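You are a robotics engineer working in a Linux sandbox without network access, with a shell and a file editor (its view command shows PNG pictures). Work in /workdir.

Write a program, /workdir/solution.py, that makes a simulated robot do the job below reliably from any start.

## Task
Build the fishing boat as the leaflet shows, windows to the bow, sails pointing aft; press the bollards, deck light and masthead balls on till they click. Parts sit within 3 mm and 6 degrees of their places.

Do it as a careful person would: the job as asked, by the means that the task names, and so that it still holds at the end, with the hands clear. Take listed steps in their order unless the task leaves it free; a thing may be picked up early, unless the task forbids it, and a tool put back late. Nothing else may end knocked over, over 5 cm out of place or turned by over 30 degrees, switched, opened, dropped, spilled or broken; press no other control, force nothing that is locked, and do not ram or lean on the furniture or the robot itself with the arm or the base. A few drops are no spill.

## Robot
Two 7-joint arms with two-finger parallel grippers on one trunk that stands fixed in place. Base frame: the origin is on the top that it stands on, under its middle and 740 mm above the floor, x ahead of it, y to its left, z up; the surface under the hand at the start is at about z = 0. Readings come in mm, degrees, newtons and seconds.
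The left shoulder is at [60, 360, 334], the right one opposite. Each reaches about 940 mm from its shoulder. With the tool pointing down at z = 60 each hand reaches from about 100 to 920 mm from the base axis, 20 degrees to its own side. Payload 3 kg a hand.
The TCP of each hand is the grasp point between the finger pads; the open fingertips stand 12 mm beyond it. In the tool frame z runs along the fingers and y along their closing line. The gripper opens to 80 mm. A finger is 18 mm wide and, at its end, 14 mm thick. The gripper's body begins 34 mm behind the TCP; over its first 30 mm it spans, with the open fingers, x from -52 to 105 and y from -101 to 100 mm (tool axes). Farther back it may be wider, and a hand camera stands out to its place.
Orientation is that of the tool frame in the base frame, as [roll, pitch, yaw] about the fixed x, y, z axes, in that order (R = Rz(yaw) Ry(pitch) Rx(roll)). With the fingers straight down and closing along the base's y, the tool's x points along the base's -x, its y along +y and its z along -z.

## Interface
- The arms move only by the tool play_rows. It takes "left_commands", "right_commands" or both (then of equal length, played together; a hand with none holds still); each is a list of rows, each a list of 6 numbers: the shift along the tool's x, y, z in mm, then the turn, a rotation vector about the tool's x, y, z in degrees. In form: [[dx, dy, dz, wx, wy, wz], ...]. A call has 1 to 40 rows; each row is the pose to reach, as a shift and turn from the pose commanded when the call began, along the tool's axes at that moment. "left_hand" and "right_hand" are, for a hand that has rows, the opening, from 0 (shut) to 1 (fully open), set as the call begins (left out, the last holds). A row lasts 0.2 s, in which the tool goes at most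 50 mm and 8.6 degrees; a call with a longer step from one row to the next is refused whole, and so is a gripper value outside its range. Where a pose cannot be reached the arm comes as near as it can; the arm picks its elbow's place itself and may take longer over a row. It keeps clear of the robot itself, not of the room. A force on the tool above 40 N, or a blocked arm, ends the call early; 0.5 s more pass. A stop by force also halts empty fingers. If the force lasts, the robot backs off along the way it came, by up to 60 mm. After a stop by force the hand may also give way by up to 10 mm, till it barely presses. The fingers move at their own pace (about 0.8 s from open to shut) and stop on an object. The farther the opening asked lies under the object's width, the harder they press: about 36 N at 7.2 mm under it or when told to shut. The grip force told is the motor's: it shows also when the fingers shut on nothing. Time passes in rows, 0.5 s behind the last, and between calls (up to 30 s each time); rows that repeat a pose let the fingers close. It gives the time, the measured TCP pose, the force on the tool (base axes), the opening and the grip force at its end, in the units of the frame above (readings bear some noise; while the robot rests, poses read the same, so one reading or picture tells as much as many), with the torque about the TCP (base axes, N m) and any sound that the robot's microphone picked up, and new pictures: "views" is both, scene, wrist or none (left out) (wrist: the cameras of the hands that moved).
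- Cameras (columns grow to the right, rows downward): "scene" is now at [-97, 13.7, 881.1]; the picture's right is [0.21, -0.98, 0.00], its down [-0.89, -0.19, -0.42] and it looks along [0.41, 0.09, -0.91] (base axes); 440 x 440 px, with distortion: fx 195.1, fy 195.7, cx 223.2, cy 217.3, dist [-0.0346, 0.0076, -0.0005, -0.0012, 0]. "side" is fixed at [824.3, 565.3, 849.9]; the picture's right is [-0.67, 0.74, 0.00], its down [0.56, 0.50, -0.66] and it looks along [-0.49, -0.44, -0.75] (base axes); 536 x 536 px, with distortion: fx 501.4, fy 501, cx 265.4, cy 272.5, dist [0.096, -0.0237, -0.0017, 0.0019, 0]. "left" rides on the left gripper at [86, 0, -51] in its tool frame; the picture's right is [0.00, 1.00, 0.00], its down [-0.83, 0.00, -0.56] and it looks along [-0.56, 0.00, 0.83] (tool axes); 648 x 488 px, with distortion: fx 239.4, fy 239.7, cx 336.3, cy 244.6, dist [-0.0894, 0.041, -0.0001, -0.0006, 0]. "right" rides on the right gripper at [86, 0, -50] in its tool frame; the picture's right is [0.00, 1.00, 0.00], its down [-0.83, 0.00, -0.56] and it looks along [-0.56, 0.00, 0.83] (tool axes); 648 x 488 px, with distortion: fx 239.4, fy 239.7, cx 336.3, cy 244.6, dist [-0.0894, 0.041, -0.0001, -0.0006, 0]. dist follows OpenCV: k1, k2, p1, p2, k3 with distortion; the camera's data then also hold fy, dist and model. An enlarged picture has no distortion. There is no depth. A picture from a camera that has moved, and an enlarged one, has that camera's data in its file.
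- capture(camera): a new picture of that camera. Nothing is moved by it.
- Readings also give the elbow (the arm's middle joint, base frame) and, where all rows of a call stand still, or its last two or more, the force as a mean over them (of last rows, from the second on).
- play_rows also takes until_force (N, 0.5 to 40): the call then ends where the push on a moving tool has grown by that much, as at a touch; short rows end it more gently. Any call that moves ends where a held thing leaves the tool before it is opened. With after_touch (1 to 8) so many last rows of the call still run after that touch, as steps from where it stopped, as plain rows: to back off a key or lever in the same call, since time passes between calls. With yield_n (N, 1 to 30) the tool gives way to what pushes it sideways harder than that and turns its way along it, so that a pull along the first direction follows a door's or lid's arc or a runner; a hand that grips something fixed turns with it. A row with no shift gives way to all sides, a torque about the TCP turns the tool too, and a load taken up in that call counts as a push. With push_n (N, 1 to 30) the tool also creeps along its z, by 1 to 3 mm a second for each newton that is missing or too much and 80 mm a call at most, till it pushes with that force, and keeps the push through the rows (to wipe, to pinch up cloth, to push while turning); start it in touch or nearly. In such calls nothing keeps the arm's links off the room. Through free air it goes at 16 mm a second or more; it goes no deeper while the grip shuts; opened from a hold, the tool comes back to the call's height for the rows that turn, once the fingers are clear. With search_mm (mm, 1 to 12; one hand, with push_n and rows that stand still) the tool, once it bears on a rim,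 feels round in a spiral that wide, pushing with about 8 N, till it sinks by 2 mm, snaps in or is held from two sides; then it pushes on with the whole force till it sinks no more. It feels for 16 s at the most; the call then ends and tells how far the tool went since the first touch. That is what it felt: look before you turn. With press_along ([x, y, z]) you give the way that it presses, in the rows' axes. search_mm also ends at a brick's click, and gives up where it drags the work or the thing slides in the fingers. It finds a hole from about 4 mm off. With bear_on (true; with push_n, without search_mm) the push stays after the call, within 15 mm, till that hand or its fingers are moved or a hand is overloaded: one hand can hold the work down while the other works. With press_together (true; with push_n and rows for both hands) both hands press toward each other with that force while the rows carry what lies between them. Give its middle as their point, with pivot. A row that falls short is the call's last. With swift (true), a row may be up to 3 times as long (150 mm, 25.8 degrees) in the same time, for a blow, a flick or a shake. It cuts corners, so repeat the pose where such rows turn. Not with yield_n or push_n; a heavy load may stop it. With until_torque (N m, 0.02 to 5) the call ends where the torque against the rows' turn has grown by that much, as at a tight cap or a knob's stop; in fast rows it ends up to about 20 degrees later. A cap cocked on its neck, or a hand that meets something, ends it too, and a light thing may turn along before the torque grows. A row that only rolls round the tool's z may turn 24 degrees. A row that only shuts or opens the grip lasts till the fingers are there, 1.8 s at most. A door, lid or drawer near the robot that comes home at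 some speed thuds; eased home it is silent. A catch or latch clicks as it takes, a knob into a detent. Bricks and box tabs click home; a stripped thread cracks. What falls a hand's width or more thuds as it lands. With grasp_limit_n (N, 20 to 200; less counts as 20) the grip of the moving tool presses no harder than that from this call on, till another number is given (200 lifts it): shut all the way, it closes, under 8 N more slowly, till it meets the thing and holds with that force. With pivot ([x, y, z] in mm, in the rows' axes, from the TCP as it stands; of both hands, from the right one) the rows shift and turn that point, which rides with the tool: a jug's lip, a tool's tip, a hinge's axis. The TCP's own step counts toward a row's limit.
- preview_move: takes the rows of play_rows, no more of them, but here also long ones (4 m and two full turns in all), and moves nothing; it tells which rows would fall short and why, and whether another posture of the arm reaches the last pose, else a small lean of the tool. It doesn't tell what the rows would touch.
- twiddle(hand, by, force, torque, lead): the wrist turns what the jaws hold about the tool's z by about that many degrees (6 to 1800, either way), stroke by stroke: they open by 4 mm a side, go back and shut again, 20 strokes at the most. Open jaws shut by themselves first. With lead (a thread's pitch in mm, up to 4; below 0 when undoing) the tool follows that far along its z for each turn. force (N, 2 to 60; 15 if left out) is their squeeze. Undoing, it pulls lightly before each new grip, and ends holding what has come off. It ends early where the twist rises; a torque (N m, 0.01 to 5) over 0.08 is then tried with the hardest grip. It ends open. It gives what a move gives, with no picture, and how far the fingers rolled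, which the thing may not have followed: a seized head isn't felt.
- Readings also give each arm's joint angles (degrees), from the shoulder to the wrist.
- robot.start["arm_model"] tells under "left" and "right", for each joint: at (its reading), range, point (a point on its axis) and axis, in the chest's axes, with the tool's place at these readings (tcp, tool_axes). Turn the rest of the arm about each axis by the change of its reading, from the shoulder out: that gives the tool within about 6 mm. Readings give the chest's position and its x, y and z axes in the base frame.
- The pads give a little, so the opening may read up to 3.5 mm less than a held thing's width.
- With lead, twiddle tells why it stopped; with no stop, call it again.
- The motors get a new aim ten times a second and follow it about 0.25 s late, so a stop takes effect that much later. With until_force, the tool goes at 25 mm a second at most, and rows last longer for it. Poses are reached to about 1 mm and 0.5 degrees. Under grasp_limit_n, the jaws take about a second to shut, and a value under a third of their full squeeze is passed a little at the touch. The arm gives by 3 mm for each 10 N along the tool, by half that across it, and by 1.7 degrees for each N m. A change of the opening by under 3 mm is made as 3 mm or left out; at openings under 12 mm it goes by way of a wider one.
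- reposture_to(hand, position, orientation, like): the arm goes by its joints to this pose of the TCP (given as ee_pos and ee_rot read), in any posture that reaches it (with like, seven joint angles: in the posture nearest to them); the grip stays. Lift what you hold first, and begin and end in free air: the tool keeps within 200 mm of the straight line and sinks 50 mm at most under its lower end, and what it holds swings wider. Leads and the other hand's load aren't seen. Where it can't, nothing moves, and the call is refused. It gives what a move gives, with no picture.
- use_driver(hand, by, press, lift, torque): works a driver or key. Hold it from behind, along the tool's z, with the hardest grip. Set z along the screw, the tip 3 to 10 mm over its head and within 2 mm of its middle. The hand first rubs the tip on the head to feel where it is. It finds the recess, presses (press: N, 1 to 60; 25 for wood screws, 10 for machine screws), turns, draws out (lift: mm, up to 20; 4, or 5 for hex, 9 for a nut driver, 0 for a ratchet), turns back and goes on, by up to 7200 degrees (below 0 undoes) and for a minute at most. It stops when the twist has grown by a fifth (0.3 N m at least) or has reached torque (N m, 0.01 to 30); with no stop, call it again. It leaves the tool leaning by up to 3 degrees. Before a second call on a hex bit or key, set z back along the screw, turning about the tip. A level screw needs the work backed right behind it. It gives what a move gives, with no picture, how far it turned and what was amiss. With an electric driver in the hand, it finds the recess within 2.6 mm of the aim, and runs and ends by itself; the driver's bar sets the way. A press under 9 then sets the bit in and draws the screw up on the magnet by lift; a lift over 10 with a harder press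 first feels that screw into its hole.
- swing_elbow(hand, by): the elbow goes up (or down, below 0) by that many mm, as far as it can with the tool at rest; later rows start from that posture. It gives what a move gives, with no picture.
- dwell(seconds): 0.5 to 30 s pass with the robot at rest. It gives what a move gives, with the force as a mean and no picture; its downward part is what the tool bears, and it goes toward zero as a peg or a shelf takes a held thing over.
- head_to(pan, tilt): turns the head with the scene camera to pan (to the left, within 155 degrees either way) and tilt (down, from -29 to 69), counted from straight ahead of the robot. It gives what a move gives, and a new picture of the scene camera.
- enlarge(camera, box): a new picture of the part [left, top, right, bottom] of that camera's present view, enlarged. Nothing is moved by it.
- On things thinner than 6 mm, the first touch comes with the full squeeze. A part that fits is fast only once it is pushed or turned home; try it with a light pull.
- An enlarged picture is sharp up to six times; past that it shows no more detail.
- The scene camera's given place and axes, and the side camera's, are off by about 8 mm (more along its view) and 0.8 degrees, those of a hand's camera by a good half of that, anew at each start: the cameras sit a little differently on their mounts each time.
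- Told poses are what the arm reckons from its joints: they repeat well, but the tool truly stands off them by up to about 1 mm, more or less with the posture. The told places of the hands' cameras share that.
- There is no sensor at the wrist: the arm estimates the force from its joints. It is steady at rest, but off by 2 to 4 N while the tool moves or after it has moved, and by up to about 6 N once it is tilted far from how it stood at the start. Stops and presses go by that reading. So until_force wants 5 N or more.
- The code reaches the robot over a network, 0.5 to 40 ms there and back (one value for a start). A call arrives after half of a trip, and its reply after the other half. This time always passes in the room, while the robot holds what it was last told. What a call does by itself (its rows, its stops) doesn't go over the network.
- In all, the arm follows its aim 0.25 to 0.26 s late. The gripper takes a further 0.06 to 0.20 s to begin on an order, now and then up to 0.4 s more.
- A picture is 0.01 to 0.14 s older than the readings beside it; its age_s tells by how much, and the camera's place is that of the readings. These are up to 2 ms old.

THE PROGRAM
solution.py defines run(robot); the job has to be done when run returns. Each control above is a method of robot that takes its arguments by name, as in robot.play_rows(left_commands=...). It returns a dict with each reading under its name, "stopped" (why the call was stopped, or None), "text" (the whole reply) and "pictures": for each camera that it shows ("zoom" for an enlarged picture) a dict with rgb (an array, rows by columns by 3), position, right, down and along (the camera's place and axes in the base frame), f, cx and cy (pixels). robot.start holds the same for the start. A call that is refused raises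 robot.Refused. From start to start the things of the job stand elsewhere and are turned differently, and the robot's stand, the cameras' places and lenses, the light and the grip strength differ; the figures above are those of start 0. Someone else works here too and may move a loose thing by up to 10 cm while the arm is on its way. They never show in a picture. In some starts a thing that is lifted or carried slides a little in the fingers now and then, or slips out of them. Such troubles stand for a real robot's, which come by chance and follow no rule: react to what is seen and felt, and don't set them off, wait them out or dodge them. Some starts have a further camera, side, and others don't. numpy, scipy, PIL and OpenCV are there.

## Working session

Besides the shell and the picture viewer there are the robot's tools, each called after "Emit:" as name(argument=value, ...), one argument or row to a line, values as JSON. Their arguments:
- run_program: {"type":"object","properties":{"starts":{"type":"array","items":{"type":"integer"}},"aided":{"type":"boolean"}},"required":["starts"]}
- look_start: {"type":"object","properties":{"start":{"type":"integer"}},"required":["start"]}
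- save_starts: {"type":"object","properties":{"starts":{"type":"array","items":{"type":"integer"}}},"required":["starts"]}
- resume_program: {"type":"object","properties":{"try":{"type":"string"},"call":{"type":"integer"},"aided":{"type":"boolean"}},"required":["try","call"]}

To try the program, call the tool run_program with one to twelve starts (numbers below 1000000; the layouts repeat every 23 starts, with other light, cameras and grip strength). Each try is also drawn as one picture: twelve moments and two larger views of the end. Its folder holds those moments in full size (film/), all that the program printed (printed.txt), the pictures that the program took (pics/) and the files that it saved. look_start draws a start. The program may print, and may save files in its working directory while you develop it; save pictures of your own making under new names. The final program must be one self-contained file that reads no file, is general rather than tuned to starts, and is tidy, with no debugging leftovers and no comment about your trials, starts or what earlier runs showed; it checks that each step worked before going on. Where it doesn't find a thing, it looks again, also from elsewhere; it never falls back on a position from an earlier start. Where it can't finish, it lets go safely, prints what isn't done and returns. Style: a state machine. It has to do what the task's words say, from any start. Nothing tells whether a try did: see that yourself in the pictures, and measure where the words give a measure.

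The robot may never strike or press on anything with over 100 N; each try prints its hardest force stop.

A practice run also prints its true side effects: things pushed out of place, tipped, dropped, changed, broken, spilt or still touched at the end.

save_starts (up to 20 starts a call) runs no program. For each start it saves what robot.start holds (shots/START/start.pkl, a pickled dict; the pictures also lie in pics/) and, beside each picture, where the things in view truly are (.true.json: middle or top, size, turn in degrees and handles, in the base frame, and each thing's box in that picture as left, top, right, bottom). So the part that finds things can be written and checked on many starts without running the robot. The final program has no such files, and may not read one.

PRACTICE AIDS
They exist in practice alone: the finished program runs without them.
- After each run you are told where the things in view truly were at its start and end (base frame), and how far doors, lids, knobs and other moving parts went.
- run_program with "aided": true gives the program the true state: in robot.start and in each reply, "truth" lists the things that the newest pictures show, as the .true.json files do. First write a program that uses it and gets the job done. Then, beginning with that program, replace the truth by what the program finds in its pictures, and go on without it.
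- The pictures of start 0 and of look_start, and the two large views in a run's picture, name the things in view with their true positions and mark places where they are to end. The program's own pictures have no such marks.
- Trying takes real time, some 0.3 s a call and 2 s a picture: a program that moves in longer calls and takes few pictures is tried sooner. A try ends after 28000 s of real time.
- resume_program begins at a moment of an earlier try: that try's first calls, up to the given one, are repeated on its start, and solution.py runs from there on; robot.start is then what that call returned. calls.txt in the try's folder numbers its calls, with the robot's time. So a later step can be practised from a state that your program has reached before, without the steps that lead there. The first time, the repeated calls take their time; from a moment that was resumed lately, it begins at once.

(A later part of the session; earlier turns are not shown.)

View /workdir/v/a.png

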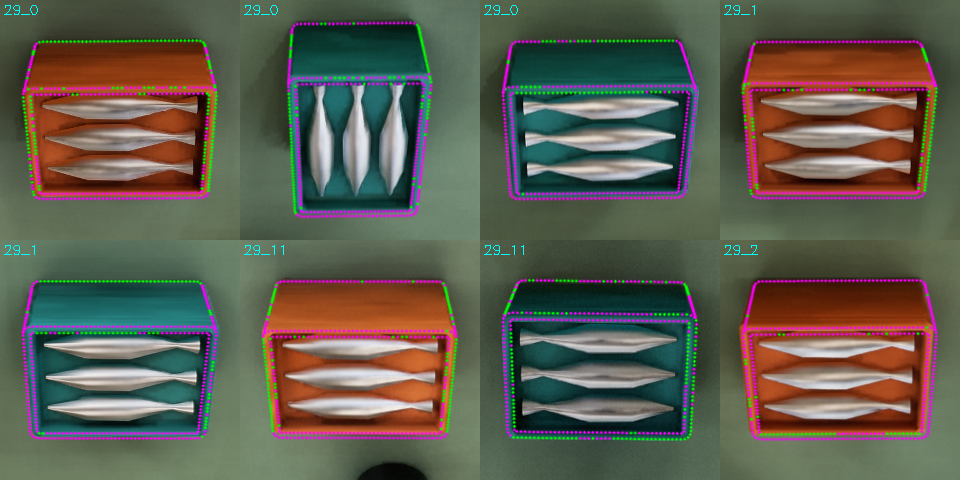

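```bash
cd /workdir && python3 - <<'E'
import sys; sys.path.insert(0,'dev'); from ed import *
sub('src/d_kit.py','''    windows: tuple = ()             # (middle, outward normal) of each
''','''    tokens: tuple = ()              # spots of another colour that tell its ends apart: (middle, outward normal)
    flip: tuple = (0, 0, 180)       # the turn about its middle that swaps those ends
''')
sub('src/d_kit.py','''(44, 32), (19, 22), (0, 24), pegged=False)''','''(44, 32), (19, 22), (0, 24), pegged=False, tokens=[((x, 0, 20), UP) for x in (-9, 0, 9)],
                flip=(180, 0, 0))''')
sub('src/d_kit.py','''                  windows=(*(((20, y, 20), (1, 0, 0)) for y in (-13.6, 0, 13.6)),
                           *(((9, 23 * side, 20), (0, side, 0)) for side in (1, -1))))''','''                  tokens=(*(((20, y, 20), (1, 0, 0)) for y in (-13.6, 0, 13.6)),
                          *(((9, 23 * side, 20), (0, side, 0)) for side in (1, -1))))''')
sub('src/d_kit.py','''    @functools.cached_property
    def sides(self):''','''    def flipped(self, pose):
        return pose @ frame(self.shape.middle, rotation=spin(self.flip)) @ frame(-self.shape.middle)

    @functools.cached_property
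    def sides(self):''')
between('src/i_scout.py','def facing','class Scout','''def facing(views, kind, pose):
    """Above 0 where the pictures show a part's tokens as in that pose, below 0 where they show it end for end."""
    vote, ways = 0.0, ((pose, 1), (kind.flipped(pose), -1))
    for view, (middle, normal), (placed, way) in itertools.product(views, kind.tokens, ways):
        points = carry(placed, middle + np.cross(normal, grid(*[(-2, 2)] * 3)))
        frontal = max(unit(view.eye - points[0]) @ placed[:3, :3] @ normal - 0.15, 0)
        walled = view.sample(view.mask(kind.colours[0]), points)
        vote += way * frontal * np.mean(view.shows(points, view.screens, 1) * (1 - 2 * walled))
    return vote


def faced(views, part, pose):
    """The pose, turned end for end if the part's tokens say so; in doubt, the way that it was known to stand."""
    if not part.kind.tokens:
        return pose
    normal = part.kind.tokens[0][1]
    known = 0 if part.pose is None else 0.1 * (pose[:3, :3] @ normal) @ (part.pose[:3, :3] @ normal)
    return part.kind.flipped(pose) if facing(views, part.kind, pose) + known < 0 else pose


def examine(view, kind, point, reach, rests, floor=0.0):
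    """The best Sighting of a part that lies on that floor in one of the rests, its middle seen about at the point."""
    best, pixel = None, view.project(point)
    for rest, period in rests:
        at = [*view.ground(pixel, floor + carry(rest, kind.shape.middle)[2])[:2], floor]
        poses = [frame(at, yaw) @ rest for yaw in np.arange(0, period or 1, 6)]
        sighting = settle(view, kind, sweep(view, kind.shape, kind.colours, poses, reach), 4)
        if best is None or sighting.score > best.score + 0.12:
            best = sighting
        if best.score > 1.7:
            break
    return best


''')
sub('src/i_scout.py','kind in self.tumbled, floor)\n                     for kind','self.rests(kind), floor)\n                     for kind')
sub('src/i_scout.py','''    def identify(self, hand''','''    def rests(self, kind):
        """The ways in which a loose part of that kind may lie."""
        return kind.rests if kind in self.tumbled else kind.rests[:1 + kind.topples]

    def identify(self, hand''')
sub('src/i_scout.py','''            sighting = examine(view, part.kind, carry(part.pose, part.shape.middle), 12, part.kind in self.tumbled,
''','''            rests = sorted(self.rests(part.kind), key=lambda rest: rest[0][2, :3] @ part.pose[2, :3] < 0.7)
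            sighting = examine(view, part.kind, carry(part.pose, part.shape.middle), 12, rests,
''')
sub('src/j_builder.py','step.kind.windows and','step.kind.tokens and')
sub('src/j_builder.py','''        self.scout.tumbled.add(part.kind)
        self.cramped''','''        if lean_of(rest) > 45:
            self.scout.tumbled.add(part.kind)
        self.cramped''')
sub('src/j_builder.py','''            self.scout.start_over()
            self.attempts += ATTEMPTS // 4''','''            self.scout.start_over()
            self.scout.tumbled |= {part.kind for part in self.world.parts.values() if part.pose is None}
            self.attempts += ATTEMPTS // 4''')
E
grep -n "windows\|tumbled" src/*.py | cut -c1-140 | grep -v "^src/d_kit"; bash dev/seg.sh 29_7 749 900 'transfer|BLOCKED|measure_|==|find_again' | head -70
```

```text
src/i_scout.py:105:        self.tumbled = set()                            # the kinds of parts that may lie any way up
src/i_scout.py:308:        return kind.rests if kind in self.tumbled else kind.rests[:1 + kind.topples]
src/j_builder.py:159:            self.scout.tumbled |= {part.kind for part in self.world.parts.values() if part.pose is None}
src/j_builder.py:308:            self.scout.tumbled.add(part.kind)
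src/j_builder.py:478:            self.scout.tumbled.add(hand.load.kind)
[749] measure_fitted: 1 cover 0.71 share 0.36 off [-0.21, 0.04, 0.01] [-0.1, -0.2, 0.2]
[749] == plan white sail t=828
[749] transfer: right cost 15.8 (pick 10.2 place 4.1) w16/28 grip [ 2.6 0 69.1] tilt 40 slant 40/40 q [ 56. 59. 24. 73. -48. 15. -151.] -> [ -25. 27. 87. 138. -38. 7. -181.] z
[749] == approach white sail t=828
[760] find_again: (276.20 463.19 11.99 | yaw -104.3 lean 0.6)
[760] == take white sail t=843
[766] == carry white sail t=853
[769] measure_grip: [-0.1, -0.1, 0, -0.4, -0.1, -0.2] share 0.75 0.76 part (280.57 179.45 227.51 | yaw -89.7 lean 0.3)
[769] == sight white sail t=856
[771] measure_seat: (281.49 179.20 97.21 | yaw -89.6 lean 0.5) hull (282.86 43.55 0.21 | yaw -89.6 lean 0)
[771] == aim white sail t=856
[773] measure_grip: [0, 0, 0, -0.1, 0.1, 0] share 0.77 0.77 part (281.01 180.29 205.38 | yaw -89.7 lean 0.6)
[773] == set_on white sail t=859
[780] measure_grip: [0, 0.1, 0, 0.3, -0.1, 0] share 0.80 0.80 part (282.54 180.42 202.35 | yaw -89.7 lean 1.0)
[780] == lift_off white sail t=865
[781] == sight white sail t=867
[783] measure_seat: (281.63 178.99 97.17 | yaw -89.7 lean 1.0) hull (283.04 43.25 0.17 | yaw -89.7 lean 0)
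[783] == aim white sail t=867
[785] measure_grip: [0, 0, 0, 0, -0.3, -0.1] share 0.79 0.79 part (279.27 176.65 204.86 | yaw -89.7 lean 1.2)
[785] == set_on white sail t=868
[793] measure_grip: [0, 0, 0, 0.5, -0.4, 0.2] share 0.83 0.83 part (279.91 176.28 202.09 | yaw -89.6 lean 1.8)
[793] == lift_off white sail t=875
[794] == sight white sail t=876
[796] measure_seat: (281.45 179.04 97.12 | yaw -89.8 lean 1.7) hull (283.18 43.21 0.13 | yaw -89.8 lean 0)
[796] == aim white sail t=876
[798] measure_grip: [0, 0, 0, 0, 0, 0.1] share 0.79 0.79 part (278.25 180.68 205.91 | yaw -89.6 lean 1.5)
[798] == set_on white sail t=878
[806] measure_grip: [0, 0, 0, 0.1, -1.5, 0.4] share 0.85 0.88 part (277.11 178.43 201.82 | yaw -89.1 lean 2.5)
[806] == lift_off white sail t=885
[807] == sight white sail t=886
[809] measure_seat: (281.35 178.83 97.09 | yaw -89.8 lean 2.2) hull (283.32 42.96 0.11 | yaw -89.8 lean 0)
[809] == aim white sail t=886
[811] measure_grip: [0, 0, 0, 0, -0.2, 0] share 0.83 0.83 part (279.57 179.85 205.12 | yaw -90 lean 2.4)
[811] == set_on white sail t=888
[819] measure_grip: [0, 0.1, 0, 0.3, -0.5, 0.7] share 0.77 0.78 part (280.56 177.87 201.42 | yaw -89.3 lean 2.9)
[819] == lift_off white sail t=894
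[820] == sight white sail t=896
[822] measure_seat: (281.58 178.76 97.08 | yaw -89.7 lean 2.3) hull (283.89 42.87 0.11 | yaw -89.7 lean 0)
[822] == aim white sail t=896
[824] measure_grip: [0.1, -0.1, 0, -0.1, -0.8, -0.2] share 0.90 0.90 part (275.09 178.17 205.68 | yaw -89.9 lean 2.5)
[824] == set_on white sail t=898
[833] measure_grip: [0, 0, 0, -0.2, -0.1, 0.1] share 0.90 0.90 part (276.62 179.18 193.77 | yaw -89.9 lean 2.4)
[833] == lift_off white sail t=905
[834] == sight white sail t=907
[836] measure_seat: (281.16 178.76 97.06 | yaw -89.8 lean 3.0) hull (283.71 42.73 0.10 | yaw -89.7 lean 0)
[836] == aim white sail t=907
[838] measure_grip: [0, 0, 0, -0.1, 0, 0] share 0.89 0.89 part (275.33 176.88 204.79 | yaw -89.9 lean 3.1)
[838] == set_on white sail t=908
[847] measure_grip: [0, 0, 0, 0.1, -0.1, 0.1] share 0.88 0.88 part (276.81 175.31 193.37 | yaw -89.9 lean 3.2)
[847] == lift_off white sail t=916
[848] == sight white sail t=918
[850] measure_seat: (280.95 179.02 97.04 | yaw -89.7 lean 3.5) hull (284.04 42.72 0.10 | yaw -89.6 lean 0)
[850] == aim white sail t=918
[852] measure_grip: [0, 0, 0, 0, -0.1, 0] share 0.87 0.87 part (274.24 184.64 204.39 | yaw -89.8 lean 3.2)
[852] == set_on white sail t=920
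[860] measure_grip: [0, -0.1, 0, -0.2, 0, -0.1] share 0.92 0.92 part (278.34 185.83 129.37 | yaw -89.6 lean 3.3)
[867] measure_grip: [0, 0, 0, 0, 0, 0.1] share 0.90 0.90 part (279.96 187.57 121.59 | yaw -89.6 lean 3.3)
[876] measure_grip: [0, 0, 0, 0, 0, 0.1] share 0.89 0.89 part (282.54 190.78 101.44 | yaw -89.5 lean 3.3)
[876] == let_go white sail t=942
[878] == check white sail t=948
[879] measure_fitted: 1 cover 0.19 share 0.21 off [-0.75, -2.34, -0.07] [3.4, -1.1, 0.7]
[884] measure_fitted: 2 cover 0.17 share 0.14 off [-0.72, -2.2, -0.1] [3.3, -1.1, -0.3]
[884] == search white sail t=956
[887] measure_fitted: 1 cover 0.27 share 0.25 off [-0.07, -0.11, -0.02] [0, 0, 0.9]
[888] measure_fitted: 1 cover 0.00 share 0.02 off [95.6, -35.01, -84.99] [0, 0, 0]
[891] == search white sail t=958
[894] == search white sail t=963
[897] measure_fitted: 1 cover 0.53 share 0.26 off [0.29, 0.41, -0.02] [-0.3, 0.2, 0.3]
```

```bash
cd /workdir && grep -h "calibrate:" runs/029_start7/log.txt | cut -c1-200; python3 - <<'E'
import re
last=None
for l in open('/workdir/runs/029_start7/log.txt'):
    m=re.search(r'transfer: (left|right).*tilt (\d+).*-> (\[.*\])',l)
    if m: last=m.groups()
    m=re.search(r'== sight (.*) t=',l)
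    if m: name=m[1]
    m=re.search(r'\[(\d+)\]   measure_seat: .* hull \((\S+) (\S+) (\S+) \| yaw (\S+)',l)
    if m and int(m[1])<790: print(m[1],name[:12],last[0],last[1],re.sub(r'\s+','',last[2]),m.groups()[1:])
E
```

```text
[15]   calibrate: right (284.57 39.74 -0.00 | yaw -90.1 lean 0.0) corr [-2.14, 3.22, -3.89] [0.29, 0.12, -0.11] mount [86.92, -0.49, -50.37] 1.1s
[39]   calibrate: left (285.15 40.03 0.00 | yaw -89.9 lean 0.0) corr [5.19, -1.08, 5.09] [-0.49, 0.34, -0.17] mount [88.17, -1.17, -51.45] 1.1s
80 winch drum left 0 [66.14.-2.135.1.31.3.] ('285.02', '40.51', '-0.08', '-89.9')
106 port bollard right 15 [64.33.-1.100.10.60.28.] ('283.99', '39.68', '-0.37', '-90.0')
136 starboard bo right 0 [61.25.10.117.-7.38.-90.] ('284.95', '39.82', '-0.56', '-90.1')
176 orange fish  left 0 [-2.6.59.150.-10.28.-204.] ('284.99', '39.97', '-0.00', '-90.0')
199 teal fish lo left 0 [52.-2.4.156.0.26.-34.] ('285.22', '40.57', '-0.10', '-89.9')
222 deckhouse left 28 [58.-5.-0.146.-16.64.-22.] ('285.16', '40.29', '0.19', '-90.0')
248 smokestack right 0 [66.11.-1.129.0.40.35.] ('284.35', '39.53', '0.03', '-90.1')
275 wheelhouse right 40 [76.25.-8.104.-11.88.-18.] ('284.25', '39.36', '0.11', '-90.2')
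303 cabin roof left 0 [44.-18.8.163.4.35.-42.] ('285.44', '40.24', '0.06', '-90.1')
357 deck light left 90 [28.31.2.117.33.116.17.] ('284.96', '40.70', '0.33', '-90.1')
367 deck light left 90 [28.31.2.117.33.116.17.] ('284.71', '40.69', '0.47', '-90.0')
420 red side lam right 0 [53.5.8.135.-1.40.62.] ('284.62', '39.61', '0.13', '-90.0')
480 green side l right 0 [56.2.9.139.-1.39.66.] ('284.72', '39.54', '0.09', '-90.0')
509 fore mast right 15 [53.-13.1.147.-2.60.-5.] ('284.55', '39.57', '0.15', '-89.9')
539 aft mast left 15 [37.-30.4.160.0.64.-6.] ('284.78', '40.30', '0.05', '-90.1')
561 mast collar left 0 [60.-5.2.139.0.46.-73.] ('285.76', '39.94', '0.03', '-90.0')
586 orange sail left 62 [-54.58.101.157.4.10.105.] ('282.72', '42.32', '0.02', '-90.1')
599 orange sail left 62 [-54.58.101.157.4.10.105.] ('282.54', '43.16', '0.07', '-90.1')
612 orange sail left 62 [-54.58.101.157.4.10.105.] ('282.22', '43.93', '0.13', '-89.9')
629 orange sail left 62 [-54.58.101.157.4.10.105.] ('282.32', '44.09', '0.17', '-89.9')
642 orange sail left 62 [-54.58.101.157.4.10.105.] ('282.61', '43.85', '0.18', '-89.9')
657 orange sail left 62 [-54.58.101.157.4.10.105.] ('282.49', '43.95', '0.20', '-89.8')
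670 orange sail left 62 [-54.58.101.157.4.10.105.] ('282.08', '43.90', '0.21', '-89.7')
683 orange sail left 62 [-54.58.101.157.4.10.105.] ('282.26', '44.14', '0.24', '-89.7')
698 orange sail left 62 [-54.58.101.157.4.10.105.] ('282.34', '44.17', '0.23', '-89.6')
720 orange sail left 62 [-54.58.101.157.4.10.105.] ('282.26', '43.93', '0.23', '-89.6')
733 orange sail left 62 [-54.58.101.157.4.10.105.] ('282.31', '43.92', '0.23', '-89.5')
771 white sail right 40 [-25.27.87.138.-38.7.-181.] ('282.86', '43.55', '0.21', '-89.6')
783 white sail right 40 [-25.27.87.138.-38.7.-181.] ('283.04', '43.25', '0.17', '-89.7')
```

```bash
cd /workdir && ls && wc -l src/*.py && ls dev && ls runs | tail -15
```

```text
bak
build.py
dev
mont.py
pics
runs
shots
solution.py
src
start0
v
    98 src/a_geometry.py
   151 src/b_shapes.py
   245 src/c_vision.py
   176 src/d_kit.py
   172 src/e_arm.py
   244 src/f_world.py
   354 src/g_plan.py
   215 src/h_hand.py
    21 src/head.py
   534 src/i_scout.py
   514 src/j_builder.py
  2724 total
_all.py
c1.py
c2.py
c3.py
cal0.py
cal0_right.npy
cases.pkl
cases2.pkl
cl.py
col.pkl
crates.pkl
data.py
data_20_0.pkl
data_20_2.pkl
data_20_9.pkl
dry.py
dry2.py
ed.py
ev.py
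fz.py
g_fing.py
g_hull.py
g_out.py
g_parts.py
g_parts2.py
geo.py
grips.py
lib.py
mg.py
mkev.py
near.py
off.py
opt.py
p1.py
p2.py
p3.py
p4.py
p5.py
p6.py
p7.py
pic.py
pole.py
pr.py
pr2.py
pr3.py
pr4.py
probe.pkl
probe.py
prof.py
prof2.py
q1.py
q2.py
q3.py
q4.py
q5.py
q6.py
q7.py
r1.py
r2.py
r3.py
r4.py
r5.py
ref.py
replay.py
seg.sh
slides.py
stops.py
t.py
t1.py
t2.py
t3.py
t4.py
t5.py
t6.py
t7.py
t8.py
t_cal.py
t_crate.py
t_fit2.py
t_furn.py
t_meet.py
t_mg.py
t_mg2.py
t_plan2d.py
t_probe.py
t_self.py
t_self2.py
t_table.py
t_tip.py
t_touch.py
t_tri.py
tail.py
tf.py
tg.py
x1.py
x2.py
x3.py
x4.py
x5.py
x6.py
x7.py
x_lib.py
026_start4
027_start4
028_start5
029_start0
029_start1
029_start11
029_start2
029_start21
029_start3
029_start4
029_start5
029_start6
029_start7
029_start8
029_start9
```

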